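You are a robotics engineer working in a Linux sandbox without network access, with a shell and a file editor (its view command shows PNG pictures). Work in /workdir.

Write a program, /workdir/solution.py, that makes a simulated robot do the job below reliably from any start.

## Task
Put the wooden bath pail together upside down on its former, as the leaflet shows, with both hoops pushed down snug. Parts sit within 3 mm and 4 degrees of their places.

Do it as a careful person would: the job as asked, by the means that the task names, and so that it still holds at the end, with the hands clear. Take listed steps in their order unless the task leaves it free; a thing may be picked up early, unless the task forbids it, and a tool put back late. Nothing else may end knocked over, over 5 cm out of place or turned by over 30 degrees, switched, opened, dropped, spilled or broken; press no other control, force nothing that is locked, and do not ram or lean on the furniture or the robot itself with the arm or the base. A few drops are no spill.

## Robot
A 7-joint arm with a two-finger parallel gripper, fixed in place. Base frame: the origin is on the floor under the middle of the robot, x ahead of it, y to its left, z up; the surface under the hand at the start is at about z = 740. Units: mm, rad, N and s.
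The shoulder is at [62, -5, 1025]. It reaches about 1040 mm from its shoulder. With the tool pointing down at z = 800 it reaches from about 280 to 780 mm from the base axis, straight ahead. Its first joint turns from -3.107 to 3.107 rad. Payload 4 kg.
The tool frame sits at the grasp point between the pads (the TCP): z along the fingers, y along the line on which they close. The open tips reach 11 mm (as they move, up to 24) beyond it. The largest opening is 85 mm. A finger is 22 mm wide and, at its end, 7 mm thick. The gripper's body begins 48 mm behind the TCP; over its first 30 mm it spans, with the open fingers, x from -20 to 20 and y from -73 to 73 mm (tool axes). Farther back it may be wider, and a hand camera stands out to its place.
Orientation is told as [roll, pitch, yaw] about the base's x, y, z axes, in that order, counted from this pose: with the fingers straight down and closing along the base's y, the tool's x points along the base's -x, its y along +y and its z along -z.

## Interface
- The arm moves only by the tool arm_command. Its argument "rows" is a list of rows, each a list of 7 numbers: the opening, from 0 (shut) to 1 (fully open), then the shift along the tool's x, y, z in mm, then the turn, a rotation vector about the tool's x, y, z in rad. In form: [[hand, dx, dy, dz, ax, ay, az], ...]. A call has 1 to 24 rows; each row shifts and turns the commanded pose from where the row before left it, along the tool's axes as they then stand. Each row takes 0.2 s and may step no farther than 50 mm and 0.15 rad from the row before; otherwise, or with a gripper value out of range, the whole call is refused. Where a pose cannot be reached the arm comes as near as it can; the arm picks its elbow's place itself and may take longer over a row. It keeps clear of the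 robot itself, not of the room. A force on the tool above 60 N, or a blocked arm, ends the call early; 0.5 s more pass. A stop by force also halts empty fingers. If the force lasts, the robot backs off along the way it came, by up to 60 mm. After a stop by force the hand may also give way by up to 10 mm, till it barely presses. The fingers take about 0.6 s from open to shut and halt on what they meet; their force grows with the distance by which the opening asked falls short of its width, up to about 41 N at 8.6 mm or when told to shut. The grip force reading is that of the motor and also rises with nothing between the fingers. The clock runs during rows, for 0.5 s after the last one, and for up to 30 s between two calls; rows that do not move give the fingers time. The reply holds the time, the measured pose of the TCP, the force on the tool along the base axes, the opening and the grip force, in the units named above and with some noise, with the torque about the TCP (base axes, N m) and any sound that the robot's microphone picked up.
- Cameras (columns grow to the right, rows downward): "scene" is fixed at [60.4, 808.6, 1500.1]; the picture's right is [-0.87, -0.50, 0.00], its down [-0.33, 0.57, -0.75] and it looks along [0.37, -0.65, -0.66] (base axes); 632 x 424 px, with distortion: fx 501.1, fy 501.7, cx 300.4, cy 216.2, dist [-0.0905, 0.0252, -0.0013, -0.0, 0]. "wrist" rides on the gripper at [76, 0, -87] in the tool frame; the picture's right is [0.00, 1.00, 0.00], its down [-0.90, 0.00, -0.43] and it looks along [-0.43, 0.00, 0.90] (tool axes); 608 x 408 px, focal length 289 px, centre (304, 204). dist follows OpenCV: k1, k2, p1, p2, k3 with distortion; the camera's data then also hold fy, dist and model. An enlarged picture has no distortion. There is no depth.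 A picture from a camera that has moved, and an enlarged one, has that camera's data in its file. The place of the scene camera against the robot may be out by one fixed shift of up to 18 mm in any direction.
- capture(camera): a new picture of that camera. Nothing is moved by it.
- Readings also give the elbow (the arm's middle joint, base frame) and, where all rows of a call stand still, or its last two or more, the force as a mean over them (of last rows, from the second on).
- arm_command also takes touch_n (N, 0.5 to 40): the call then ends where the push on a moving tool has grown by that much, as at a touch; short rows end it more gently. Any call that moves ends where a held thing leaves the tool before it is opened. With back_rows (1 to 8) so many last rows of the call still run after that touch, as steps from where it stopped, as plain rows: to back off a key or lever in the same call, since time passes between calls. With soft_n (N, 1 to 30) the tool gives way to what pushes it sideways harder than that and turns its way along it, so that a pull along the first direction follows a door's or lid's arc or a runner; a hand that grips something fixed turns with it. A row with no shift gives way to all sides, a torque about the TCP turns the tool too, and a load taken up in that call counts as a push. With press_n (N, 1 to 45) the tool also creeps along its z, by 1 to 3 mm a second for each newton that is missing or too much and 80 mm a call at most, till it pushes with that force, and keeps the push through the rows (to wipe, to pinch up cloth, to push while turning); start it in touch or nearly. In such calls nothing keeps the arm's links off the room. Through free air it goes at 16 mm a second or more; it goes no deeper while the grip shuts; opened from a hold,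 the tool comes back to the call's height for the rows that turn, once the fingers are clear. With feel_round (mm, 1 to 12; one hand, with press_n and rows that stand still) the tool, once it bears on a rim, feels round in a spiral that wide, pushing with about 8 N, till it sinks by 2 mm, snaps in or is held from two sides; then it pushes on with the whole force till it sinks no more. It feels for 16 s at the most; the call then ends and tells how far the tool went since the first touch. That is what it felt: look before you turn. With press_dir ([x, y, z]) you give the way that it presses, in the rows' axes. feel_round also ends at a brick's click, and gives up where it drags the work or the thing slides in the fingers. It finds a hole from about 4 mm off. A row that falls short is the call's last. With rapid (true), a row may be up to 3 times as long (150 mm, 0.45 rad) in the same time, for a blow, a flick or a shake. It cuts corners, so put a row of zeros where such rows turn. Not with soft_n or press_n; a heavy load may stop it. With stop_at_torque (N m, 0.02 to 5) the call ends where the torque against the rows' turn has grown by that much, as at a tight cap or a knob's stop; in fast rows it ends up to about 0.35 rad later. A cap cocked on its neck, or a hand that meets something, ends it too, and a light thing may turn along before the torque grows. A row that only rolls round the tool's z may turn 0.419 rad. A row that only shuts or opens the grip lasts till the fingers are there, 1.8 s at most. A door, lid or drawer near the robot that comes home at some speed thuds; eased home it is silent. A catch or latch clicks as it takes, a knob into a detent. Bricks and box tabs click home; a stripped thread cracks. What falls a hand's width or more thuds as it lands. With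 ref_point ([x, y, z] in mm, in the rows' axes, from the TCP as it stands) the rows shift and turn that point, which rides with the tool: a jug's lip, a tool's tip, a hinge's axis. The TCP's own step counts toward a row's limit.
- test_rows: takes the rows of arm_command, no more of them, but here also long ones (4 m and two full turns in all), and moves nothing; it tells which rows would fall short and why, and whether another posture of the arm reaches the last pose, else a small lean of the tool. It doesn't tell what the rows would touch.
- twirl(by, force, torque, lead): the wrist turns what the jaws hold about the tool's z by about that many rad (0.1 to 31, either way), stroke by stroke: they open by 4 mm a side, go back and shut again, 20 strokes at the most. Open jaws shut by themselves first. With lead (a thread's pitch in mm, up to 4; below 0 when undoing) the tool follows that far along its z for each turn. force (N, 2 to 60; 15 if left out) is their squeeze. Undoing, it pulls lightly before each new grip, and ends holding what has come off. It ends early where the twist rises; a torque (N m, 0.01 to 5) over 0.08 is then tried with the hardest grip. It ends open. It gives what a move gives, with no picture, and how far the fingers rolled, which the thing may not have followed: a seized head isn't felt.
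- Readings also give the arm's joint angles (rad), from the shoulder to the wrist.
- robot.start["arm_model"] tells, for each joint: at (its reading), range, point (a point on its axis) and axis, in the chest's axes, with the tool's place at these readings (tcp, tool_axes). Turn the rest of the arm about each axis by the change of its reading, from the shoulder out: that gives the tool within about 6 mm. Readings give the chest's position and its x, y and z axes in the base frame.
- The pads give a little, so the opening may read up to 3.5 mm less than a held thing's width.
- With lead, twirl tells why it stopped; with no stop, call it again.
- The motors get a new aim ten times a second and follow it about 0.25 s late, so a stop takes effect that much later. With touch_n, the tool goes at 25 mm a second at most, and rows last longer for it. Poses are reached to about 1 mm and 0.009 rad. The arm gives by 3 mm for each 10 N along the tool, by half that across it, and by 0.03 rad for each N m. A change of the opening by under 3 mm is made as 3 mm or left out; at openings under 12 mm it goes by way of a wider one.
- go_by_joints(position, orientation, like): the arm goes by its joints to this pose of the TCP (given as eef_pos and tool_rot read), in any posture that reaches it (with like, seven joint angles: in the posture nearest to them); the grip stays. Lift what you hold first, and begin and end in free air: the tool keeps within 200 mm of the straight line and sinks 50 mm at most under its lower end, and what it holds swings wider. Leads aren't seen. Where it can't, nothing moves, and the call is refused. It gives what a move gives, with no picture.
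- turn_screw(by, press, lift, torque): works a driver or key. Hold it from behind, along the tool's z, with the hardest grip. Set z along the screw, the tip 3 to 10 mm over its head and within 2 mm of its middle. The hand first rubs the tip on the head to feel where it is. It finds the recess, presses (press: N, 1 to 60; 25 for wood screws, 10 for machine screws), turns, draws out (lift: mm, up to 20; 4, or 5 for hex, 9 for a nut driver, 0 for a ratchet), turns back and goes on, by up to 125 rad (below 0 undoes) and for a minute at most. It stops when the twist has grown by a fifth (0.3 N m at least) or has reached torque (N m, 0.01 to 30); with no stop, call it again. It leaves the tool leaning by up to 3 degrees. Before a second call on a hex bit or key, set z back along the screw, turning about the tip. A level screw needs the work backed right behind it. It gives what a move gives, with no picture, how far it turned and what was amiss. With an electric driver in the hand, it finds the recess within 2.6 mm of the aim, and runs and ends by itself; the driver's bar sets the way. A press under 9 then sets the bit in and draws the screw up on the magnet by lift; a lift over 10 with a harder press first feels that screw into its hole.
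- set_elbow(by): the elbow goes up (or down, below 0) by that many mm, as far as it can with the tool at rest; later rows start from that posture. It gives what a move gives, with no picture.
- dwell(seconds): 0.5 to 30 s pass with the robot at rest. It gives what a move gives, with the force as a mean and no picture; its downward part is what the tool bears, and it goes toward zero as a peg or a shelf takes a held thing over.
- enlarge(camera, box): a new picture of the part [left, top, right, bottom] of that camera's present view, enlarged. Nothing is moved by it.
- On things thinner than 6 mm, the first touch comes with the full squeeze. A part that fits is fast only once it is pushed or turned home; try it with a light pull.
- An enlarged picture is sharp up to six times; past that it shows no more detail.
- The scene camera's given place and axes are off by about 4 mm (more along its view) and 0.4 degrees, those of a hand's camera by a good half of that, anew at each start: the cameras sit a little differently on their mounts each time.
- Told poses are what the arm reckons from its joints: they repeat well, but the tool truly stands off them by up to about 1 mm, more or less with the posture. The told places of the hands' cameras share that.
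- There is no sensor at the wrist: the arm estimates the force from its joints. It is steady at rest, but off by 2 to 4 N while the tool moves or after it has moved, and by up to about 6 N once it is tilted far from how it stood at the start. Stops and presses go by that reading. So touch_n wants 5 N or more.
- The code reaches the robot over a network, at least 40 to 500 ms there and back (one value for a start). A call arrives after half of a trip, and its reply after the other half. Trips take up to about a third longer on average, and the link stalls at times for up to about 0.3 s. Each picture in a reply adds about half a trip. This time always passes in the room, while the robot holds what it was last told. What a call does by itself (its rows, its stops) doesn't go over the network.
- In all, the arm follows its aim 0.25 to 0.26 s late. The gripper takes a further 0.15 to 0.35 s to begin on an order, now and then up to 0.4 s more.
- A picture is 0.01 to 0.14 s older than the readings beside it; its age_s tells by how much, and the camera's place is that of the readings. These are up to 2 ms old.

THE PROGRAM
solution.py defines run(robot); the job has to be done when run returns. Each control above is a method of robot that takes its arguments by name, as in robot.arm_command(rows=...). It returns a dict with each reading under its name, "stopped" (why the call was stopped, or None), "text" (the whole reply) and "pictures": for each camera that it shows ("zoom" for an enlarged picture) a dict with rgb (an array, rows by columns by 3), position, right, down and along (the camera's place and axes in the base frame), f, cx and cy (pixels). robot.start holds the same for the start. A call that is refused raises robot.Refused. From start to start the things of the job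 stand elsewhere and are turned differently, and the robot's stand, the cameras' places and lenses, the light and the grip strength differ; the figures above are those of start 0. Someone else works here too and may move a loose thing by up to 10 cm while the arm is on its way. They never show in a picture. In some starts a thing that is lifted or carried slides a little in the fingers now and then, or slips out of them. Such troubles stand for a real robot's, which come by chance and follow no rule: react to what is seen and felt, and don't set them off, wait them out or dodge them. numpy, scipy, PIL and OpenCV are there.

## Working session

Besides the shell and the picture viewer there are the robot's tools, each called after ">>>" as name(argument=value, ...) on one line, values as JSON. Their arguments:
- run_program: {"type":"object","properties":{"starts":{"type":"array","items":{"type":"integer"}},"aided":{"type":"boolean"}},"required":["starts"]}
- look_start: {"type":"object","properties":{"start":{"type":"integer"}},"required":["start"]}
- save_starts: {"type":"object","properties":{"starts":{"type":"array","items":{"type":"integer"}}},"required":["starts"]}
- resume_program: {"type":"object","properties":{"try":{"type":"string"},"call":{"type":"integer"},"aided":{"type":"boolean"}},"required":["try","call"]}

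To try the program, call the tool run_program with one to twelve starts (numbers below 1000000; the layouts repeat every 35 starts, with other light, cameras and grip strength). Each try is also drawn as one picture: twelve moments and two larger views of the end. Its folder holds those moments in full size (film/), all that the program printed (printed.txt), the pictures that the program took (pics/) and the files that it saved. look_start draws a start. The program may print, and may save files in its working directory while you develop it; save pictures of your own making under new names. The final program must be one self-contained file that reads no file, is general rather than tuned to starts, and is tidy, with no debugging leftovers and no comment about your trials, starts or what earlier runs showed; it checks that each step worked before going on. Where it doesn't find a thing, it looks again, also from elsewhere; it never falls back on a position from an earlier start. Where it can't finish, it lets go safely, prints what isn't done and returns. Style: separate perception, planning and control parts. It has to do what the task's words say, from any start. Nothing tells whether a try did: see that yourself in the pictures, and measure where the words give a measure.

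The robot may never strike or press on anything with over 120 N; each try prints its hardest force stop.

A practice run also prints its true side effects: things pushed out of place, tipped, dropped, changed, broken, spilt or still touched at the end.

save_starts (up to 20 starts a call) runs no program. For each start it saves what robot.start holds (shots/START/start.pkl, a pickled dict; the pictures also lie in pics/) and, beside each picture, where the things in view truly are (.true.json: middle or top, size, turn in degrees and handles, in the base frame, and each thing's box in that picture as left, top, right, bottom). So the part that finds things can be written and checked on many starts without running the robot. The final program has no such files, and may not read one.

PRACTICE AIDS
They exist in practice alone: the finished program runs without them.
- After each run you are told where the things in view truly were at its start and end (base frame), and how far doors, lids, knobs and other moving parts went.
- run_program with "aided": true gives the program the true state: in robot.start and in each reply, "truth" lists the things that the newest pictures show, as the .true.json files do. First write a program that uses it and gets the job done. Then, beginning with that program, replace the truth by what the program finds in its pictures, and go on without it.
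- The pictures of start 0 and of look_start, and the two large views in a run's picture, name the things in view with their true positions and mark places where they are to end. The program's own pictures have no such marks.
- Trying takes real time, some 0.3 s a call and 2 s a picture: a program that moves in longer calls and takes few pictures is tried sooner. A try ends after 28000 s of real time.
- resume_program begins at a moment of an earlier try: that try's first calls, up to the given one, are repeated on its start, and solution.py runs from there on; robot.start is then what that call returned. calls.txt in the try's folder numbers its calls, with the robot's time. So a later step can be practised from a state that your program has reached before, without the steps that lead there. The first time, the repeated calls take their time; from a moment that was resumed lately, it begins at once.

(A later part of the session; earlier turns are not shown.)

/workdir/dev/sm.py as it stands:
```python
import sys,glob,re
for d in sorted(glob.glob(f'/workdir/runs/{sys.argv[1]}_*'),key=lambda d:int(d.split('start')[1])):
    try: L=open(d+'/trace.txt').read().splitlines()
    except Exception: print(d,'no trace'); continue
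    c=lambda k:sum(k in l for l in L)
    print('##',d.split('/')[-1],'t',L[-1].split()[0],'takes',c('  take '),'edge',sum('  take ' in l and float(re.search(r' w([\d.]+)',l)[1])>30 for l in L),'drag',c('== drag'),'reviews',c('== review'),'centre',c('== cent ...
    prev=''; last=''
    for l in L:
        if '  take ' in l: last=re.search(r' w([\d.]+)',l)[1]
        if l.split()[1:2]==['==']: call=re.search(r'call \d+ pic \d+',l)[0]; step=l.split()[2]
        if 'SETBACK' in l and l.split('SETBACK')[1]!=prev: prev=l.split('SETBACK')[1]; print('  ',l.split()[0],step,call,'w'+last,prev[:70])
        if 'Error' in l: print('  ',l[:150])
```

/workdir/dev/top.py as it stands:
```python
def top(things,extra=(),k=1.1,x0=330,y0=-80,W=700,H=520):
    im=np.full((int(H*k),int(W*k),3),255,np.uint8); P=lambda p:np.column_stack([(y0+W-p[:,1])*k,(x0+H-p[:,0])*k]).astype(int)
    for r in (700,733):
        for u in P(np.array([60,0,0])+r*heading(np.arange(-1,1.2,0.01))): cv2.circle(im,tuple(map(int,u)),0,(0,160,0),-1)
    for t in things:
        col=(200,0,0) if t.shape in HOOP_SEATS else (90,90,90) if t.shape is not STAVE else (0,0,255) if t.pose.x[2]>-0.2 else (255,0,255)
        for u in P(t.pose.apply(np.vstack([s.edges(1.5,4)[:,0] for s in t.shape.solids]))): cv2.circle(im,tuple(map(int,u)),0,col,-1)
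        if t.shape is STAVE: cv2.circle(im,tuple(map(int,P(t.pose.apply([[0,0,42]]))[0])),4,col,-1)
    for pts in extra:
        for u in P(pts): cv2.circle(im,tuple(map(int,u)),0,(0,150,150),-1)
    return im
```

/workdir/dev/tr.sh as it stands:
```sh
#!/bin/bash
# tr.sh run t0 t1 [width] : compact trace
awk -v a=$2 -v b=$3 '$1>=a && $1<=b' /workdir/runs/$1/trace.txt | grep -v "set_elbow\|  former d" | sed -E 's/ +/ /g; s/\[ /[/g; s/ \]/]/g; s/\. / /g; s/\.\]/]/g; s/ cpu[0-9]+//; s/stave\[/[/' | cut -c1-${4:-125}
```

>>> run_program(starts=[5,19,29,7,11,13,15,17,18,22], aided=true)

```text
start 5: the program ran to its end; ended at 975 s after 533 calls; force stops 0; side effects: none; picture: runs/023_start5/film.png
truly, at the start (base frame, mm): pail former middle [566.0, -4.0, 789.0], turned -91.0 degrees; pail bottom middle [485.0, -218.0, 791.0], turned -91.0 degrees; pail stave middle [419.0, 436.0, 796.0], turned -180.0 degrees; pail stave middle [419.0, 373.0, 796.0], turned -180.0 degrees; pail stave middle [419.0, 310.0, 796.0], turned -180.0 degrees; pail stave middle [419.0, 247.0, 796.0], turned -180.0 degrees; pail stave middle [419.0, 184.0, 796.0], turned -180.0 degrees; pail stave middle [564.0, 434.0, 762.0], turned 114.0 degrees; pail stave middle [479.0, 373.0, 796.0], turned -180.0 degrees; pail stave middle [479.0, 310.0, 796.0], turned -180.0 degrees; pail stave middle [544.0, 402.0, 752.0], turned -119.0 degrees; pail stave middle [582.0, 187.0, 763.0], turned -112.0 degrees; thin copper hoop middle [621.0, 270.0, 752.0], turned -90.0 degrees; broad copper hoop middle [662.0, -364.0, 756.0], turned 16.0 degrees; hoop board middle [570.0, -265.0, 763.0], turned -91.0 degrees
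truly, at the end (base frame, mm): pail former middle [566.0, -4.0, 789.0], turned -91.0 degrees; pail bottom middle [566.0, -4.0, 843.0], turned -90.0 degrees; pail stave middle [520.0, 61.0, 808.0], turned 125.0 degrees; pail stave middle [567.0, 75.0, 808.0], turned 89.0 degrees; pail stave middle [641.0, 20.0, 808.0], turned 17.0 degrees; pail stave middle [612.0, -68.0, 808.0], turned -55.0 degrees; pail stave middle [565.0, -83.0, 808.0], turned -90.0 degrees; pail stave middle [491.0, -27.0, 808.0], turned -163.0 degrees; pail stave middle [613.0, 59.0, 808.0], turned 53.0 degrees; pail stave middle [641.0, -29.0, 808.0], turned -18.0 degrees; pail stave middle [519.0, -67.0, 808.0], turned -126.0 degrees; pail stave middle [491.0, 21.0, 808.0], turned 162.0 degrees; thin copper hoop middle [566.0, -4.0, 784.0], turned -142.0 degrees; broad copper hoop middle [566.0, -4.0, 832.0], turned 96.0 degrees; hoop board middle [570.0, -265.0, 763.0], turned -91.0 degrees; stave rack middle [555.0, 310.0, 758.0], turned -90.0 degrees
The pail is together.
t 975 calls 533 pics 146 cpu 59

start 19: the program ran to its end; ended at 724 s after 396 calls; force stops 0; side effects: none; picture: runs/023_start19/film.png
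truly, at the start (base frame, mm): pail former middle [669.0, 52.0, 789.0], turned -92.0 degrees; pail bottom middle [578.0, -190.0, 791.0], turned -84.0 degrees; pail stave middle [509.0, 487.0, 796.0], turned -176.0 degrees; pail stave middle [513.0, 424.0, 796.0], turned -176.0 degrees; pail stave middle [639.0, 455.0, 752.0], turned 124.0 degrees; pail stave middle [521.0, 298.0, 796.0], turned -176.0 degrees; pail stave middle [525.0, 235.0, 796.0], turned -176.0 degrees; pail stave middle [569.0, 491.0, 796.0], turned -176.0 degrees; pail stave middle [573.0, 428.0, 796.0], turned -176.0 degrees; pail stave middle [577.0, 365.0, 796.0], turned -176.0 degrees; pail stave middle [581.0, 302.0, 796.0], turned -176.0 degrees; pail stave middle [585.0, 239.0, 796.0], turned -176.0 degrees; thin copper hoop middle [787.0, 404.0, 752.0], turned 1.0 degrees; broad copper hoop middle [722.0, -202.0, 756.0], turned 25.0 degrees; stave rack middle [653.0, 370.0, 758.0], turned -86.0 degrees
truly, at the end (base frame, mm): pail former middle [669.0, 52.0, 789.0], turned -92.0 degrees; pail bottom middle [669.0, 52.0, 843.0], turned -44.0 degrees; pail stave middle [595.0, 27.0, 808.0], turned -162.0 degrees; pail stave middle [624.0, 116.0, 808.0], turned 125.0 degrees; pail stave middle [623.0, -12.0, 808.0], turned -126.0 degrees; pail stave middle [744.0, 76.0, 808.0], turned 18.0 degrees; pail stave middle [716.0, -12.0, 808.0], turned -54.0 degrees; pail stave middle [595.0, 77.0, 808.0], turned 162.0 degrees; pail stave middle [670.0, 131.0, 808.0], turned 90.0 degrees; pail stave middle [716.0, 115.0, 808.0], turned 54.0 degrees; pail stave middle [744.0, 27.0, 808.0], turned -18.0 degrees; pail stave middle [670.0, -27.0, 808.0], turned -90.0 degrees; thin copper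 hoop middle [669.0, 52.0, 783.0], turned -79.0 degrees; broad copper hoop middle [669.0, 52.0, 831.0], turned 85.0 degrees; hoop board middle [667.0, -226.0, 763.0], turned -84.0 degrees; stave rack middle [653.0, 370.0, 758.0], turned -86.0 degrees
The pail is together.
t 724 calls 396 pics 106 cpu 30

start 29: the program ran to its end; ended at 1366 s after 708 calls; force stops 0; side effects: none; picture: runs/023_start29/film.png
truly, at the start (base frame, mm): pail former middle [570.0, 165.0, 789.0], turned -90.0 degrees; pail bottom middle [457.0, -103.0, 791.0], turned -94.0 degrees; pail stave middle [524.0, 613.0, 752.0], turned -79.0 degrees; pail stave middle [405.0, 535.0, 796.0], turned -179.0 degrees; pail stave middle [406.0, 472.0, 796.0], turned -179.0 degrees; pail stave middle [611.0, 410.0, 762.0], turned 35.0 degrees; pail stave middle [408.0, 346.0, 796.0], turned -179.0 degrees; pail stave middle [464.0, 599.0, 796.0], turned -179.0 degrees; pail stave middle [527.0, 525.0, 757.0], turned 62.0 degrees; pail stave middle [466.0, 473.0, 796.0], turned -179.0 degrees; pail stave middle [467.0, 410.0, 796.0], turned -179.0 degrees; pail stave middle [513.0, 345.0, 752.0], turned 85.0 degrees; thin copper hoop middle [676.0, 439.0, 752.0], turned 90.0 degrees; broad copper hoop middle [681.0, -131.0, 756.0], turned 97.0 degrees; stave rack middle [542.0, 474.0, 758.0], turned -89.0 degrees
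truly, at the end (base frame, mm): pail former middle [570.0, 164.0, 789.0], turned -90.0 degrees; pail bottom middle [570.0, 163.0, 843.0], turned -84.0 degrees; pail stave middle [495.0, 191.0, 808.0], turned 160.0 degrees; pail stave middle [619.0, 226.0, 808.0], turned 53.0 degrees; pail stave middle [646.0, 186.0, 808.0], turned 17.0 degrees; pail stave middle [573.0, 243.0, 808.0], turned 88.0 degrees; pail stave middle [569.0, 85.0, 808.0], turned -91.0 degrees; pail stave middle [526.0, 229.0, 808.0], turned 124.0 degrees; pail stave middle [645.0, 138.0, 808.0], turned -19.0 degrees; pail stave middle [616.0, 99.0, 808.0], turned -55.0 degrees; pail stave middle [494.0, 143.0, 808.0], turned -164.0 degrees; thin copper hoop middle [676.0, 438.0, 752.0], turned 91.0 degrees; broad copper hoop middle [682.0, -132.0, 756.0], turned 97.0 degrees; stave rack middle [543.0, 474.0, 758.0], turned -89.0 degrees
Not done: finding the staves and what comes after.
t 1366 calls 708 pics 221 cpu 183

start 7: the program ran to its end; ended at 777 s after 391 calls; force stops 0; side effects: none; picture: runs/023_start7/film.png
truly, at the start (base frame, mm): pail former middle [542.0, 71.0, 789.0], turned -89.0 degrees; pail bottom middle [493.0, -171.0, 791.0], turned -96.0 degrees; pail stave middle [421.0, 490.0, 796.0], turned -178.0 degrees; pail stave middle [554.0, 470.0, 752.0], turned -152.0 degrees; pail stave middle [426.0, 364.0, 796.0], turned -178.0 degrees; pail stave middle [428.0, 301.0, 796.0], turned -178.0 degrees; pail stave middle [431.0, 238.0, 796.0], turned -178.0 degrees; pail stave middle [481.0, 492.0, 796.0], turned -178.0 degrees; pail stave middle [484.0, 429.0, 796.0], turned -178.0 degrees; pail stave middle [486.0, 366.0, 796.0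], turned -178.0 degrees; pail stave middle [488.0, 303.0, 796.0], turned -178.0 degrees; pail stave middle [490.0, 240.0, 796.0], turned -178.0 degrees; thin copper hoop middle [629.0, 331.0, 752.0], turned -88.0 degrees; broad copper hoop middle [624.0, -314.0, 756.0], turned -16.0 degrees; stave rack middle [562.0, 369.0, 758.0], turned -88.0 degrees
truly, at the end (base frame, mm): pail former middle [542.0, 71.0, 789.0], turned -89.0 degrees; pail bottom middle [542.0, 71.0, 843.0], turned -84.0 degrees; pail stave middle [466.0, 48.0, 808.0], turned -163.0 degrees; pail stave middle [494.0, 8.0, 808.0], turned -127.0 degrees; pail stave middle [542.0, 150.0, 808.0], turned 89.0 degrees; pail stave middle [617.0, 95.0, 808.0], turned 17.0 degrees; pail stave middle [587.0, 7.0, 808.0], turned -54.0 degrees; pail stave middle [467.0, 96.0, 808.0], turned 161.0 degrees; pail stave middle [496.0, 135.0, 808.0], turned 125.0 degrees; pail stave middle [589.0, 134.0, 808.0], turned 53.0 degrees; pail stave middle [616.0, 46.0, 808.0], turned -19.0 degrees; pail stave middle [541.0, -8.0, 808.0], turned -91.0 degrees; thin copper hoop middle [542.0, 71.0, 784.0], turned -98.0 degrees; broad copper hoop middle [542.0, 71.0, 831.0], turned 75.0 degrees; hoop board middle [572.0, -225.0, 763.0], turned -96.0 degrees
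The pail is together.
t 777 calls 391 pics 102 cpu 35

start 11: the program ran to its end; ended at 727 s after 392 calls; force stops 0; side effects: none; picture: runs/023_start11/film.png
truly, at the start (base frame, mm): pail former middle [626.0, 11.0, 789.0], turned -84.0 degrees; pail bottom middle [545.0, -257.0, 791.0], turned -82.0 degrees; pail stave middle [477.0, 452.0, 796.0], turned 177.0 degrees; pail stave middle [474.0, 389.0, 796.0], turned 177.0 degrees; pail stave middle [472.0, 326.0, 796.0], turned 177.0 degrees; pail stave middle [469.0, 263.0, 796.0], turned 177.0 degrees; pail stave middle [466.0, 200.0, 796.0], turned 177.0 degrees; pail stave middle [617.0, 424.0, 752.0], turned -5.0 degrees; pail stave middle [534.0, 386.0, 796.0], turned 177.0 degrees; pail stave middle [532.0, 323.0, 796.0], turned 177.0 degrees; pail stave middle [529.0, 260.0, 796.0], turned 177.0 degrees; pail stave middle [526.0, 197.0, 796.0], turned 177.0 degrees; thin copper hoop middle [663.0, 263.0, 752.0], turned -176.0 degrees; broad copper hoop middle [722.0, -250.0, 756.0], turned -163.0 degrees
truly, at the end (base frame, mm): pail former middle [626.0, 11.0, 789.0], turned -84.0 degrees; pail bottom middle [626.0, 11.0, 843.0], turned -63.0 degrees; pail stave middle [551.0, -13.0, 808.0], turned -162.0 degrees; pail stave middle [552.0, 35.0, 808.0], turned 162.0 degrees; pail stave middle [626.0, 89.0, 808.0], turned 90.0 degrees; pail stave middle [701.0, 35.0, 808.0], turned 18.0 degrees; pail stave middle [672.0, -53.0, 808.0], turned -54.0 degrees; pail stave middle [580.0, -53.0, 808.0], turned -126.0 degrees; pail stave middle [580.0, 74.0, 808.0], turned 126.0 degrees; pail stave middle [673.0, 74.0, 808.0], turned 54.0 degrees; pail stave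 middle [701.0, -14.0, 808.0], turned -18.0 degrees; pail stave middle [626.0, -68.0, 808.0], turned -90.0 degrees; thin copper hoop middle [626.0, 11.0, 780.0], turned 145.0 degrees; broad copper hoop middle [626.0, 11.0, 829.0], turned -83.0 degrees; hoop board middle [635.0, -290.0, 763.0], turned -82.0 degrees; stave rack middle [609.0, 321.0, 758.0], turned -93.0 degrees
The pail is together.
t 727 calls 392 pics 102 cpu 29

start 13: the program ran to its end; ended at 836 s after 431 calls; force stops 0; side effects: none; picture: runs/023_start13/film.png
truly, at the start (base frame, mm): pail former middle [582.0, -40.0, 789.0], turned -91.0 degrees; pail bottom middle [467.0, -311.0, 791.0], turned -91.0 degrees; pail stave middle [440.0, 398.0, 796.0], turned 179.0 degrees; pail stave middle [439.0, 335.0, 796.0], turned 179.0 degrees; pail stave middle [437.0, 272.0, 796.0], turned 179.0 degrees; pail stave middle [436.0, 209.0, 796.0], turned 179.0 degrees; pail stave middle [434.0, 146.0, 796.0], turned 179.0 degrees; pail stave middle [500.0, 397.0, 796.0], turned 179.0 degrees; pail stave middle [552.0, 377.0, 752.0], turned 90.0 degrees; pail stave middle [497.0, 271.0, 796.0], turned 179.0 degrees; pail stave middle [496.0, 208.0, 796.0], turned 179.0 degrees; pail stave middle [494.0, 145.0, 796.0], turned 179.0 degrees; thin copper hoop middle [638.0, 227.0, 752.0], turned -91.0 degrees; broad copper hoop middle [621.0, -360.0, 756.0], turned -38.0 degrees; hoop board middle [551.0, -357.0, 763.0], turned -91.0 degrees
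truly, at the end (base frame, mm): pail former middle [582.0, -40.0, 789.0], turned -91.0 degrees; pail bottom middle [582.0, -40.0, 843.0], turned -72.0 degrees; pail stave middle [507.0, -64.0, 808.0], turned -162.0 degrees; pail stave middle [537.0, 25.0, 808.0], turned 125.0 degrees; pail stave middle [583.0, 39.0, 808.0], turned 89.0 degrees; pail stave middle [657.0, -16.0, 808.0], turned 18.0 degrees; pail stave middle [628.0, -104.0, 808.0], turned -54.0 degrees; pail stave middle [508.0, -14.0, 808.0], turned 161.0 degrees; pail stave middle [536.0, -103.0, 808.0], turned -126.0 degrees; pail stave middle [629.0, 24.0, 808.0], turned 53.0 degrees; pail stave middle [657.0, -64.0, 808.0], turned -18.0 degrees; pail stave middle [582.0, -118.0, 808.0], turned -90.0 degrees; thin copper hoop middle [582.0, -40.0, 784.0], turned -102.0 degrees; broad copper hoop middle [582.0, -40.0, 832.0], turned 42.0 degrees; bath pail leaflet middle [926.0, -27.0, 873.0], turned -99.0 degrees; stave rack middle [573.0, 269.0, 758.0], turned -91.0 degrees
The pail is together.
t 835 calls 431 pics 116 cpu 36

start 15: the program ran to its end; ended at 1125 s after 561 calls; force stops 0; side effects: none; picture: runs/023_start15/film.png
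truly, at the start (base frame, mm): pail former middle [668.0, 59.0, 789.0], turned -84.0 degrees; pail bottom middle [576.0, -177.0, 791.0], turned -93.0 degrees; pail stave middle [500.0, 485.0, 796.0], turned -173.0 degrees; pail stave middle [507.0, 423.0, 796.0], turned -173.0 degrees; pail stave middle [515.0, 360.0, 796.0], turned -173.0 degrees; pail stave middle [522.0, 298.0, 796.0], turned -173.0 degrees; pail stave middle [530.0, 235.0, 796.0], turned -173.0 degrees; pail stave middle [559.0, 493.0, 796.0], turned -173.0 degrees; pail stave middle [617.0, 511.0, 752.0], turned -108.0 degrees; pail stave middle [575.0, 367.0, 796.0], turned -173.0 degrees; pail stave middle [582.0, 305.0, 796.0], turned -173.0 degrees; pail stave middle [590.0, 242.0, 796.0], turned -173.0 degrees; thin copper hoop middle [726.0, 356.0, 752.0], turned 15.0 degrees; broad copper hoop middle [790.0, -311.0, 755.0], turned 83.0 degrees
truly, at the end (base frame, mm): pail former middle [668.0, 59.0, 789.0], turned -84.0 degrees; pail bottom middle [668.0, 59.0, 843.0], turned -74.0 degrees; pail stave middle [669.0, 138.0, 808.0], turned 89.0 degrees; pail stave middle [593.0, 35.0, 808.0], turned -162.0 degrees; pail stave middle [622.0, -4.0, 808.0], turned -126.0 degrees; pail stave middle [743.0, 34.0, 808.0], turned -18.0 degrees; pail stave middle [714.0, -5.0, 808.0], turned -54.0 degrees; pail stave middle [715.0, 122.0, 808.0], turned 54.0 degrees; pail stave middle [594.0, 84.0, 808.0], turned 162.0 degrees; pail stave middle [743.0, 83.0, 808.0], turned 18.0 degrees; pail stave middle [623.0, 123.0, 808.0], turned 126.0 degrees; pail stave middle [668.0, -19.0, 808.0], turned -90.0 degrees; thin copper hoop middle [668.0, 59.0, 781.0], turned 35.0 degrees; broad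 copper hoop middle [668.0, 59.0, 829.0], turned 72.0 degrees; hoop board middle [658.0, -227.0, 763.0], turned -93.0 degrees; stave rack middle [650.0, 376.0, 758.0], turned -83.0 degrees
The pail is together.
t 1124 calls 561 pics 155 cpu 76

start 17: the program ran to its end; ended at 1336 s after 565 calls; force stops 0; side effects: none; picture: runs/023_start17/film.png
truly, at the start (base frame, mm): pail former middle [570.0, -3.0, 789.0], turned -88.0 degrees; pail bottom middle [468.0, -249.0, 791.0], turned -95.0 degrees; pail stave middle [419.0, 436.0, 796.0], turned 180.0 degrees; pail stave middle [419.0, 373.0, 796.0], turned 180.0 degrees; pail stave middle [419.0, 310.0, 796.0], turned 180.0 degrees; pail stave middle [419.0, 247.0, 796.0], turned 180.0 degrees; pail stave middle [419.0, 184.0, 796.0], turned 180.0 degrees; pail stave middle [479.0, 436.0, 796.0], turned 180.0 degrees; pail stave middle [562.0, 416.0, 752.0], turned -76.0 degrees; pail stave middle [479.0, 310.0, 796.0], turned 180.0 degrees; pail stave middle [479.0, 247.0, 796.0], turned 180.0 degrees; pail stave middle [479.0, 184.0, 796.0], turned 180.0 degrees; thin copper hoop middle [621.0, 270.0, 752.0], turned -90.0 degrees; broad copper hoop middle [657.0, -323.0, 756.0], turned -174.0 degrees; stave rack middle [555.0, 310.0, 758.0], turned -90.0 degrees
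truly, at the end (base frame, mm): pail former middle [570.0, -3.0, 789.0], turned -88.0 degrees; pail bottom middle [571.0, -3.0, 843.0], turned -86.0 degrees; pail stave middle [495.0, 22.0, 808.0], turned 162.0 degrees; pail stave middle [519.0, 97.0, 764.0], turned 126.0 degrees; pail stave middle [646.0, 21.0, 808.0], turned 18.0 degrees; pail stave middle [616.0, -67.0, 808.0], turned -55.0 degrees; pail stave middle [524.0, 62.0, 808.0], turned 126.0 degrees; pail stave middle [495.0, -27.0, 808.0], turned -162.0 degrees; pail stave middle [618.0, 61.0, 808.0], turned 52.0 degrees; pail stave middle [646.0, -27.0, 808.0], turned -18.0 degrees; pail stave middle [570.0, -82.0, 808.0], turned -90.0 degrees; thin copper hoop middle [621.0, 270.0, 752.0], turned -90.0 degrees; broad copper hoop middle [657.0, -323.0, 756.0], turned -174.0 degrees; hoop board middle [548.0, -301.0, 763.0], turned -95.0 degrees
Not done: finding the staves and what comes after.
t 1336 calls 565 pics 212 cpu 254

start 18: the program ran to its end; ended at 892 s after 430 calls; force stops 0; side effects: none; picture: runs/023_start18/film.png
truly, at the start (base frame, mm): pail former middle [524.0, 19.0, 789.0], turned 172.0 degrees; pail bottom middle [526.0, -215.0, 791.0], turned -91.0 degrees; pail stave middle [469.0, 436.0, 796.0], turned 180.0 degrees; pail stave middle [469.0, 373.0, 796.0], turned 180.0 degrees; pail stave middle [469.0, 310.0, 796.0], turned 180.0 degrees; pail stave middle [469.0, 247.0, 796.0], turned 180.0 degrees; pail stave middle [620.0, 477.0, 751.0], turned -84.0 degrees; pail stave middle [529.0, 436.0, 796.0], turned 180.0 degrees; pail stave middle [529.0, 373.0, 796.0], turned 180.0 degrees; pail stave middle [529.0, 310.0, 796.0],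 turned 180.0 degrees; pail stave middle [529.0, 247.0, 796.0], turned 180.0 degrees; pail stave middle [529.0, 184.0, 796.0], turned 180.0 degrees; thin copper hoop middle [678.0, 306.0, 752.0], turned 20.0 degrees; broad copper hoop middle [718.0, -230.0, 756.0], turned -105.0 degrees; stave rack middle [605.0, 310.0, 758.0], turned -90.0 degrees
truly, at the end (base frame, mm): pail former middle [524.0, 19.0, 789.0], turned 172.0 degrees; pail bottom middle [524.0, 19.0, 843.0], turned -80.0 degrees; pail stave middle [449.0, -6.0, 808.0], turned -161.0 degrees; pail stave middle [478.0, 83.0, 808.0], turned 127.0 degrees; pail stave middle [570.0, 83.0, 808.0], turned 54.0 degrees; pail stave middle [599.0, -5.0, 808.0], turned -18.0 degrees; pail stave middle [478.0, -45.0, 808.0], turned -126.0 degrees; pail stave middle [449.0, 43.0, 808.0], turned 162.0 degrees; pail stave middle [524.0, 98.0, 808.0], turned 90.0 degrees; pail stave middle [599.0, 43.0, 808.0], turned 18.0 degrees; pail stave middle [571.0, -45.0, 808.0], turned -53.0 degrees; pail stave middle [525.0, -60.0, 808.0], turned -90.0 degrees; thin copper hoop middle [524.0, 19.0, 783.0], turned 62.0 degrees; broad copper hoop middle [524.0, 19.0, 831.0], turned -13.0 degrees; stave rack middle [605.0, 310.0, 758.0], turned -90.0 degrees; hoop board middle [610.0, -262.0, 763.0], turned -91.0 degrees
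The pail is together.
t 892 calls 430 pics 118 cpu 42

start 22: the program ran to its end; ended at 817 s after 450 calls; force stops 0; side effects: none; picture: runs/023_start22/film.png
truly, at the start (base frame, mm): pail former middle [519.0, 65.0, 789.0], turned 11.0 degrees; pail bottom middle [474.0, -209.0, 791.0], turned -81.0 degrees; pail stave middle [418.0, 497.0, 796.0], turned -178.0 degrees; pail stave middle [420.0, 435.0, 796.0], turned -178.0 degrees; pail stave middle [565.0, 508.0, 752.0], turned -85.0 degrees; pail stave middle [423.0, 309.0, 796.0], turned -178.0 degrees; pail stave middle [425.0, 246.0, 796.0], turned -178.0 degrees; pail stave middle [478.0, 499.0, 796.0], turned -178.0 degrees; pail stave middle [480.0, 436.0, 796.0], turned -178.0 degrees; pail stave middle [481.0, 373.0, 796.0], turned -178.0 degrees; pail stave middle [483.0, 310.0, 796.0], turned -178.0 degrees; pail stave middle [485.0, 247.0, 796.0], turned -178.0 degrees; thin copper hoop middle [625.0, 337.0, 752.0], turned -88.0 degrees; broad copper hoop middle [651.0, -301.0, 756.0], turned 91.0 degrees; stave rack middle [557.0, 375.0, 758.0], turned -88.0 degrees
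truly, at the end (base frame, mm): pail former middle [519.0, 65.0, 789.0], turned 11.0 degrees; pail bottom middle [519.0, 65.0, 843.0], turned -71.0 degrees; pail stave middle [473.0, 129.0, 808.0], turned 126.0 degrees; pail stave middle [565.0, 128.0, 808.0], turned 54.0 degrees; pail stave middle [473.0, 2.0, 808.0], turned -126.0 degrees; pail stave middle [565.0, 1.0, 808.0], turned -54.0 degrees; pail stave middle [444.0, 89.0, 808.0], turned 162.0 degrees; pail stave middle [519.0, 144.0, 808.0], turned 90.0 degrees; pail stave middle [594.0, 89.0, 808.0], turned 18.0 degrees; pail stave middle [594.0, 41.0, 808.0], turned -18.0 degrees; pail stave middle [519.0, -14.0, 808.0], turned -90.0 degrees; pail stave middle [444.0, 41.0, 808.0], turned -162.0 degrees; thin copper hoop middle [519.0, 65.0, 781.0], turned -158.0 degrees; broad copper hoop middle [519.0, 65.0, 830.0], turned -167.0 degrees; hoop board middle [565.0, -240.0, 763.0], turned -81.0 degrees
The pail is together.
t 817 calls 450 pics 121 cpu 42
```

```bash
cd /workdir; python dev/sm.py 023 | cut -c1-130
```

```text
## 023_start5 t 972 takes 20 edge 5 drag 0 reviews 12 centre 1 joints 0
   670 move_stave call 366 pic 98 w9.3  the stave slipped out of the fingers
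   754 locate call 405 pic 110 w3.5  the thin hoop slipped out of the fingers
## 023_start7 t 773 takes 14 edge 1 drag 0 reviews 4 centre 1 joints 0
## 023_start11 t 724 takes 14 edge 1 drag 0 reviews 4 centre 1 joints 0
## 023_start13 t 832 takes 14 edge 1 drag 1 reviews 5 centre 3 joints 0
## 023_start15 t 1122 takes 22 edge 6 drag 0 reviews 15 centre 1 joints 0
   226 set_stave_down call 109 pic 35 w9.3  the stave slipped out of the fingers
   843 set_stave_down call 413 pic 115 w52.0  fell short
## 023_start17 t 1314 takes 12 edge 1 drag 0 reviews 42 centre 1 joints 0
   339 set_stave_down call 168 pic 47 w9.3  the stave slipped out of the fingers
   609 review call 298 pic 83 w9.3  a stave is not found
   834 move_stave call 388 pic 127 w9.3  there is no way to take a stave
## 023_start18 t 888 takes 15 edge 2 drag 0 reviews 5 centre 1 joints 0
   554 set_stave_down call 267 pic 71 w52.0  stopped in row 3: the arm was blocked (arm near the robot's body); th
## 023_start19 t 721 takes 14 edge 1 drag 1 reviews 5 centre 1 joints 0
## 023_start22 t 814 takes 16 edge 2 drag 0 reviews 8 centre 1 joints 0
   158 move_stave call 70 pic 26 w9.3  the stave slipped out of the fingers
## 023_start29 t 1360 takes 21 edge 8 drag 1 reviews 40 centre 1 joints 0
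   200 set_stave_down call 93 pic 31 w9.3  the stave has not gone down into the groove
   828 move_stave call 438 pic 121 w9.3  the stave slipped out of the fingers
   1041 move_stave call 555 pic 153 w9.3  there is no way to take a stave
```

```bash
cd /workdir && dev/tr.sh 023_start17 315 400 150; echo ...; dev/tr.sh 023_start17 560 900 130 | grep -v "put stave rack\|== review\|ease" | awk 'NR<60'
```

```text
315 ease True [-0.4 -0.6 -0.5] F [0.9 -1.2 -0.6]
316 ease True [0.1 0 0.4] F [1.6 -0.9 -0.8]
318 ease True [0.2 -0.5 -0.3] F [1.5 -1.4 -1.1]
318 put [617.3 61.5 808] t0.7 s0.91 r79.1 y54 |e[-28.7 38.5 0] t0 y18
322 put [617.3 61.4 808] t0.3 s0.91 r78.9 y53 |e[0.3 0.4 0] t0 y54
322 == move_stave call 162 pic 46
326 confirm [418.6 310.5 795.9] t0.4 s0.70 y-180 |e[-0.4 0.5 -0.1] t0 y-180 d [0.2 0.1 -0]
326 take open30 w9.3 cost0.2 z [-9 0 -100] at [-4.3 0 64.4]
330 ease True [-0 0.6 0.3] F [0.6 -1.4 -0.5]
335 holding 9.3 9.3
335 == set_stave_down call 168 pic 47
335 STOP 169 arm_command stopped in row 14: the held thing left the tool; the commanded pose is [571.6, 82.6, 999.6] [1.8, -0.9, -0.6] 0.0
339 SETBACK the stave slipped out of the fingers
339 == recover call 169 pic 47
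340 == review call 170 pic 47
352 put rack[555.7 310.3 746] t0.0 s0.37
352 put [645.2 22.4 807.9] t0.3 s0.85 r78.7 y19 |e[-0.8 0.4 -0.1] t0 y18
352 put [617.1 61.6 807.9] t0.1 s0.67 r79.0 y53 |e[-0.9 0.6 -0.1] t0 y52
352 == search_staves call 176 pic 50
352 == overview call 176 pic 50
372 == move_stave call 184 pic 54
379 confirm [418.5 373.7 796] t0.3 s0.77 y-180 |e[-0.5 0.7 -0] t0 y-180 d [-0.5 0.4 -0]
379 take open30 w9.3 cost0.1 z [-8 0 -100] at [-4.3 0 64.4]
383 ease True [-0.3 0 0.1] F [1.2 -1.4 -1.1]
388 holding 9.3 9.3
388 == set_stave_down call 190 pic 55
392 inhand [570.3 84.8 935.6] t1.8 s0.77 r87.0 y90 |e[0.3 -0.2 -0.4] t2 y90 d [-0.9 0.1 0.7] [-0.3 -0.1 -0.5]
398 ease True [-0.1 -0.8 -0.9] F [0.8 0.3 1.3]
400 ease True [-0.1 0 -0.2] F [1 1.2 -0.5]
...
562 inhand [484.5 -29.4 934.5] t0.5 s0.81 r89.5 y-162 |e[-0.5 0.6 -0.5] t1 y-163 d [0.5 -0.1 0.4] [0.1 0 -0.1]
573 put [494.7 -27.7 808] t0.7 s0.81 r79.4 y-162 |e[-0.3 -49.7 0] t0 y162
578 put [495.3 -26.7 808] t0.4 s0.94 r78.5 y-162 |e[0.3 0.3 -0] t0 y-162
578 == search_staves call 290 pic 79
578 == overview call 290 pic 79
594 found [372 389 800.1] t22.2 s0.69 y12 hollow |e[-147 292 36.1] t89 y126
609 put rack[555.7 310.3 746] t0.0 s0.37
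609 SETBACK a stave is not found
609 == recover call 304 pic 86
625 put rack[555.7 310.3 746] t0.0 s0.37
625 == search_staves call 311 pic 89
646 put rack[555.7 310.3 746] t0.0 s0.37
646 == overview call 319 pic 93
666 found [518.2 97.4 763.9] t89.5 s0.69 y127 up |e[-0.8 0.4 -0.1] t89 y126
684 put rack[555.7 310.3 746] t0.0 s0.37
684 put [523.7 60.9 807.7] t0.6 s0.62 r78.7 y127 |e[-0.3 -1.1 -0.3] t0 y126
700 put rack[555.7 310.3 746] t0.0 s0.37
719 put rack[555.7 310.3 746] t0.0 s0.37
735 put rack[555.7 310.3 746] t0.0 s0.37
752 put rack[555.7 310.3 746] t0.0 s0.37
768 put rack[555.7 310.3 746] t0.0 s0.37
768 put [645.4 -27.4 807.7] t0.3 s0.65 r79.3 y-19 |e[-0.6 -0.4 -0.3] t1 y-18
768 put [645.2 22.6 807.8] t0.2 s0.48 r79.3 y19 |e[-0.8 1.6 -0.2] t0 y18
768 put [617.2 61.4 807.9] t0.2 s0.67 r79.5 y52 |e[-0.8 0.4 -0.1] t0 y52
768 put [523.4 61.7 807.7] t0.3 s0.61 r79.4 y126 |e[-0.6 -0.3 -0.3] t0 y126
783 put rack[555.7 310.3 746] t0.0 s0.37
783 put [495.4 23.1 807.9] t0.1 s0.69 r78.9 y161 |e[0.4 1.1 -0.1] t0 y162
783 put [495.2 -26.9 807.8] t0.2 s0.77 r78.7 y-162 |e[0.2 0.1 -0.2] t0 y-162
783 put [523.2 61.7 807.7] t0.1 s0.66 r79.6 y127 |e[-0.8 -0.3 -0.3] t0 y126
799 put [570.1 -81.2 808] t0.1 s0.69 r78.6 y-91 |e[0.1 0.8 0] t0 y-90
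799 put [616.1 -66.8 808.1] t0.3 s0.73 r78.9 y-55 |e[0.1 0.2 0.1] t0 y-55
799 put [645.2 -27.4 807.6] t0.6 s0.70 r79.1 y-19 |e[-0.8 -0.4 -0.4] t1 y-18
815 put [495.1 -27.5 807.9] t0.2 s0.66 r79.0 y-162 |e[0.1 -0.5 -0.1] t0 y-162
815 put [569.9 -81.7 808] t0.2 s0.64 r79.1 y-90 |e[-0.1 0.3 0] t0 y-90
815 SETBACK a stave is not found
815 == recover call 381 pic 124
834 put [495 22.7 808.1] t0.2 s0.69 r79.2 y161 |e[0 0.7 0.1] t0 y162
834 put [494.9 -27.2 807.9] t0.1 s0.69 r79.1 y-162 |e[-0.1 -0.2 -0.1] t0 y-162
834 found [518.2 96.6 764.6] t89.3 s0.63 y126 up |e[-0.8 -0.4 0.6] t89 y126
834 == move_stave call 388 pic 127
834 SETBACK there is no way to take a stave
834 == recover call 388 pic 127
860 put [570 -81.5 808.1] t0.2 s0.70 r78.9 y-90 |e[-0 0.5 0.1] t0 y-90
860 put [495.3 -27.8 807.9] t0.3 s0.67 r78.9 y-161 |e[0.3 -0.8 -0.1] t0 y-162
860 == search_staves call 395 pic 130
883 put rack[555.7 310.3 746] t0.0 s0.37
883 == overview call 403 pic 134
```

```bash
cd /workdir && dev/tr.sh 023_start29 180 260 150; echo ...; dev/tr.sh 023_start29 790 860 150
```

```text
184 holding 9.2 9.2
184 == set_stave_down call 93 pic 31
192 inhand [621.9 94.2 935.3] t0.8 s0.78 r87.8 y-54 |e[0.9 0.2 0.3] t1 y-54 d [-0.3 -0 -0] [0.1 -0.2 -0.1]
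197 ease True [0.6 -0.9 -0] F [-1.6 -0.1 0.3]
199 ease True [1.1 0 0.6] F [-0.8 -1.3 1.4]
200 ease True [1.1 0.1 6.6] F [-3.3 -1.4 9.9]
200 SETBACK the stave has not gone down into the groove
200 == recover call 102 pic 33
202 == review call 103 pic 33
208 put [570.4 86.6 808] t0.2 s0.73 r78.6 y-91 |e[0.4 0.6 0] t0 y-90
208 == set_stave_down call 109 pic 36
211 inhand [621.9 93.4 930.5] t1.1 s0.88 r87.5 y-55 |e[0.9 1.4 -0.5] t1 y-55 d [-0.7 -0.3 5] [0.3 -0 -0.3]
216 ease True [-0.1 0.4 -0.5] F [-0.6 -0.1 1.7]
218 ease True [-0.3 -0.1 0.5] F [0.4 -1.6 -0.3]
219 ease True [-0.4 0.2 -0.5] F [0.4 -0.7 1.6]
219 put [616.2 101.1 808] t1.6 s0.88 r78.0 y-55 |e[46.2 15.1 -0] t0 y-90
223 put [615.1 101.4 808] t1.3 s0.89 r77.2 y-55 |e[0.1 1.4 -0] t0 y-55
223 == move_stave call 121 pic 39
227 confirm [466 473.2 796] t0.1 s0.63 y-179 |e[0 0.2 0] t0 y-179 d [-0.2 0.5 -0]
227 take open30 w9.3 cost0.1 z [-9 -0 -100] at [-4.3 0 64.4]
230 ease True [0.2 -0.2 -0.1] F [-0.1 -0.3 1.1]
235 holding 9.2 9.2
235 == set_stave_down call 127 pic 40
240 inhand [654.7 135.9 934.9] t0.9 s0.79 r88.0 y-20 |e[0.7 -0.1 -1.1] t1 y-19 d [-0 0.8 0.7] [-0.1 0.1 0.5]
246 ease True [0.4 0.4 -0.4] F [-0.8 0.4 0.6]
247 ease True [-0.3 0.3 -0.6] F [-0.6 -0.3 0.6]
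248 ease True [0 0.3 -1.3] F [-0.4 0 0.8]
248 put [645.9 139.3 808] t0.8 s0.79 r79.1 y-19 |e[30.9 39.3 -0] t0 y-55
252 put [645.4 139.8 808] t0.3 s0.77 r78.4 y-19 |e[0.4 -0.2 -0] t0 y-19
252 == move_stave call 139 pic 43
256 confirm [405.9 472 795.9] t0.4 s0.67 y-179 |e[-0.1 -0 -0.1] t0 y-179 d [-0.3 0.4 -0]
256 take open30 w9.3 cost0.2 z [-9 -0 -100] at [-4.3 0 64.4]
259 ease True [0.2 0.2 0.6] F [-1.1 -0.4 0.5]
...
792 inhand [431.8 471 884.7] t1.8 s0.90 y1 |e[-0.2 -0 -1.3] t2 y1 d [0.1 0.4 1.7] [0.1 0.2 0.4]
798 ease True [-0.2 0.4 -0.2] F [-0.4 0.1 3.1]
799 ease True [-0.1 0.2 -0.4] F [0.3 -0.3 1.8]
800 ease True [-0 -0 -0.3] F [-0.9 0.7 2.1]
800 put [426.2 471.1 796.5] t2.0 s0.90 y1 |e[-5.8 0.1 -89.5] t2 y1
804 == review call 432 pic 118
815 put rack[543.8 472.9 746] t0.0 s0.49
815 found [423.1 471.7 795.4] t1.8 s0.71 y1 |e[0.1 0.7 -0.6] t2 y1
815 == move_stave call 438 pic 121
822 confirm [423.8 471.1 795.5] t2.1 s0.71 y1 |e[0.8 0.1 -0.5] t2 y1 d [0.8 -0.6 0]
822 take open30 w9.3 cost0.2 z [12 0 -99] at [-4.3 0 64.4]
825 ease True [-0.5 -0.1 -0.3] F [-1 0.1 0.4]
827 STOP 444 arm_command stopped in row 6: the held thing left the tool; the commanded pose is [417.2, 471.1, 915.0] [-1.3, 0.2, 0.7] 0.0
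828 SETBACK the stave slipped out of the fingers
828 == recover call 444 pic 122
830 == review call 445 pic 122
843 put rack[543.8 472.9 746] t0.0 s0.49
843 found [418.3 456.4 792] t24.6 s0.73 y1 up |e[0.3 0.4 0] t24 y1
843 == move_stave call 452 pic 125
843 == review call 452 pic 125
857 put rack[543.8 472.9 746] t0.0 s0.49
857 put [418.1 456.8 791.8] t24.3 s0.78 y1 up |e[0.1 0.8 -0.2] t24 y1
857 == move_stave call 458 pic 128
```

```bash
cd /workdir && dev/tr.sh 023_start29 857 1060 150 | grep -v "put rack\|ease T" | head -50; python dev/rv.py 023_start17 "[47,48,49,97,98,99]" 3 520
```

```text
857 put [418.1 456.8 791.8] t24.3 s0.78 y1 up |e[0.1 0.8 -0.2] t24 y1
857 == move_stave call 458 pic 128
862 confirm [418.3 456.1 791.8] t24.4 s0.78 y1 up |e[0.3 0.1 -0.2] t24 y1 d [0.1 -0.7 0]
862 take open30 w9.3 cost0.1 z [49 1 -87] at [-4.3 0 64.4]
870 holding 9.2 9.2
870 == set_stave_down call 464 pic 129
877 inhand [486.8 192.7 936.4] t0.9 s0.71 r88.2 y160 |e[-0.2 0.7 -0.6] t1 y161 d [0.5 0.1 0.1] [0.4 0.2 -0]
885 put [496.4 191.3 808] t0.6 s0.71 r79.3 y161 |e[-29.6 -37.7 -0] t0 y124
889 put [496.1 191.1 808] t0.4 s0.82 r79.4 y160 |e[1.1 1.1 -0] t0 y160
889 == move_stave call 477 pic 132
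889 == review call 477 pic 132
899 put [514.2 345.3 751.1] t94.9 s0.63 y64 hollow |e[0.2 1.3 -0.9] t95 y85
899 == move_stave call 483 pic 135
899 == drag call 483 pic 135
907 confirm [513.8 344.8 751.1] t95.1 s0.63 y77 hollow |e[-0.2 0.8 -0.9] t95 y85 d [-0.4 -0.5 0.1]
913 put [549.2 345.3 751.1] t94.9 s0.63 y64 hollow |e[35.2 1.3 -0.9] t95 y85
913 == review call 489 pic 136
923 put [550.5 346.5 751.3] t95.1 s0.66 y65 hollow |e[0.5 -0.5 -0.7] t95 y85
923 == move_stave call 495 pic 139
934 confirm [550.2 346.7 751.3] t95.1 s0.66 y72 hollow |e[0.2 -0.3 -0.7] t95 y85 d [-0.3 0.2 0.1]
934 take open63 w52.0 cost2.8 z [3 -0 -100] at [-16.4 0 4.4]
942 holding 52.4 52.4
942 == set_stave_down call 502 pic 140
946 inhand [553.5 528.3 820.2] t94.4 s0.93 y67 hollow |e[-0.5 0.3 -0.8] t95 y69 d [-0.1 0.1 1.7] [0.6 -0.5 -0.1]
953 put [557.9 532.7 752.6] t95.1 s0.93 y90 hollow |e[3.9 4.7 -68.4] t95 y69
957 == review call 509 pic 141
968 put [558.3 533 752.2] t95.1 s0.77 y90 hollow |e[0.3 0 0.2] t95 y90
968 == move_stave call 515 pic 144
973 confirm [558.5 533.1 752.1] t95.0 s0.77 y91 hollow |e[0.5 0.1 0.1] t95 y90 d [0.2 0.1 -0.1]
973 take open63 w52.0 cost2.5 z [0 41 -91] at [-18.7 0 13]
981 holding 51.6 51.6
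981 == set_stave_down call 521 pic 145
986 inhand [435.4 471.2 886.9] t1.7 s0.85 y2 |e[0.4 1.2 -0.1] t2 y5 d [-1.3 -0.1 3.3] [-1.4 -0.5 -1.1]
994 put [426.3 471.5 797] t1.8 s0.85 y1 |e[-8.7 1.5 -90] t2 y5
998 == review call 530 pic 146
1010 put [424.6 469.9 796] t1.6 s0.75 y4 |e[0.6 -0.1 0] t2 y4
1010 == move_stave call 536 pic 149
1014 confirm [424.6 470.2 796] t1.9 s0.75 y4 |e[0.6 0.2 0] t2 y4 d [-0.1 0.3 -0]
1014 take open30 w9.3 cost0.2 z [11 1 -99] at [-4.3 0 64.4]
1022 holding 9.2 9.2
1022 == set_stave_down call 542 pic 150
1029 inhand [487 139.8 935.6] t1.0 s0.84 r87.3 y-164 |e[1 -0.2 -0.4] t1 y-164 d [-0.1 0.5 0.5] [-0.1 -0.5 0.3]
1037 put [494.1 142.1 808] t0.5 s0.84 r79.8 y-164 |e[-0.9 -47.9 -0] t0 y160
1041 put [494.9 142.8 808] t0.3 s0.96 r78.8 y-164 |e[0.9 -0.2 -0] t0 y-164
1041 == move_stave call 555 pic 153
1041 SETBACK there is no way to take a stave
1041 == recover call 555 pic 153
1044 == review call 556 pic 153
1053 put [568.7 84.9 807.7] t0.3 s0.73 r78.6 y-91 |e[-0.3 -0.1 -0.3] t0 y-91
1053 put [616.7 99.5 808.2] t0.8 s0.70 r78.7 y-54 |e[0.7 0.5 0.2] t0 y-55
```

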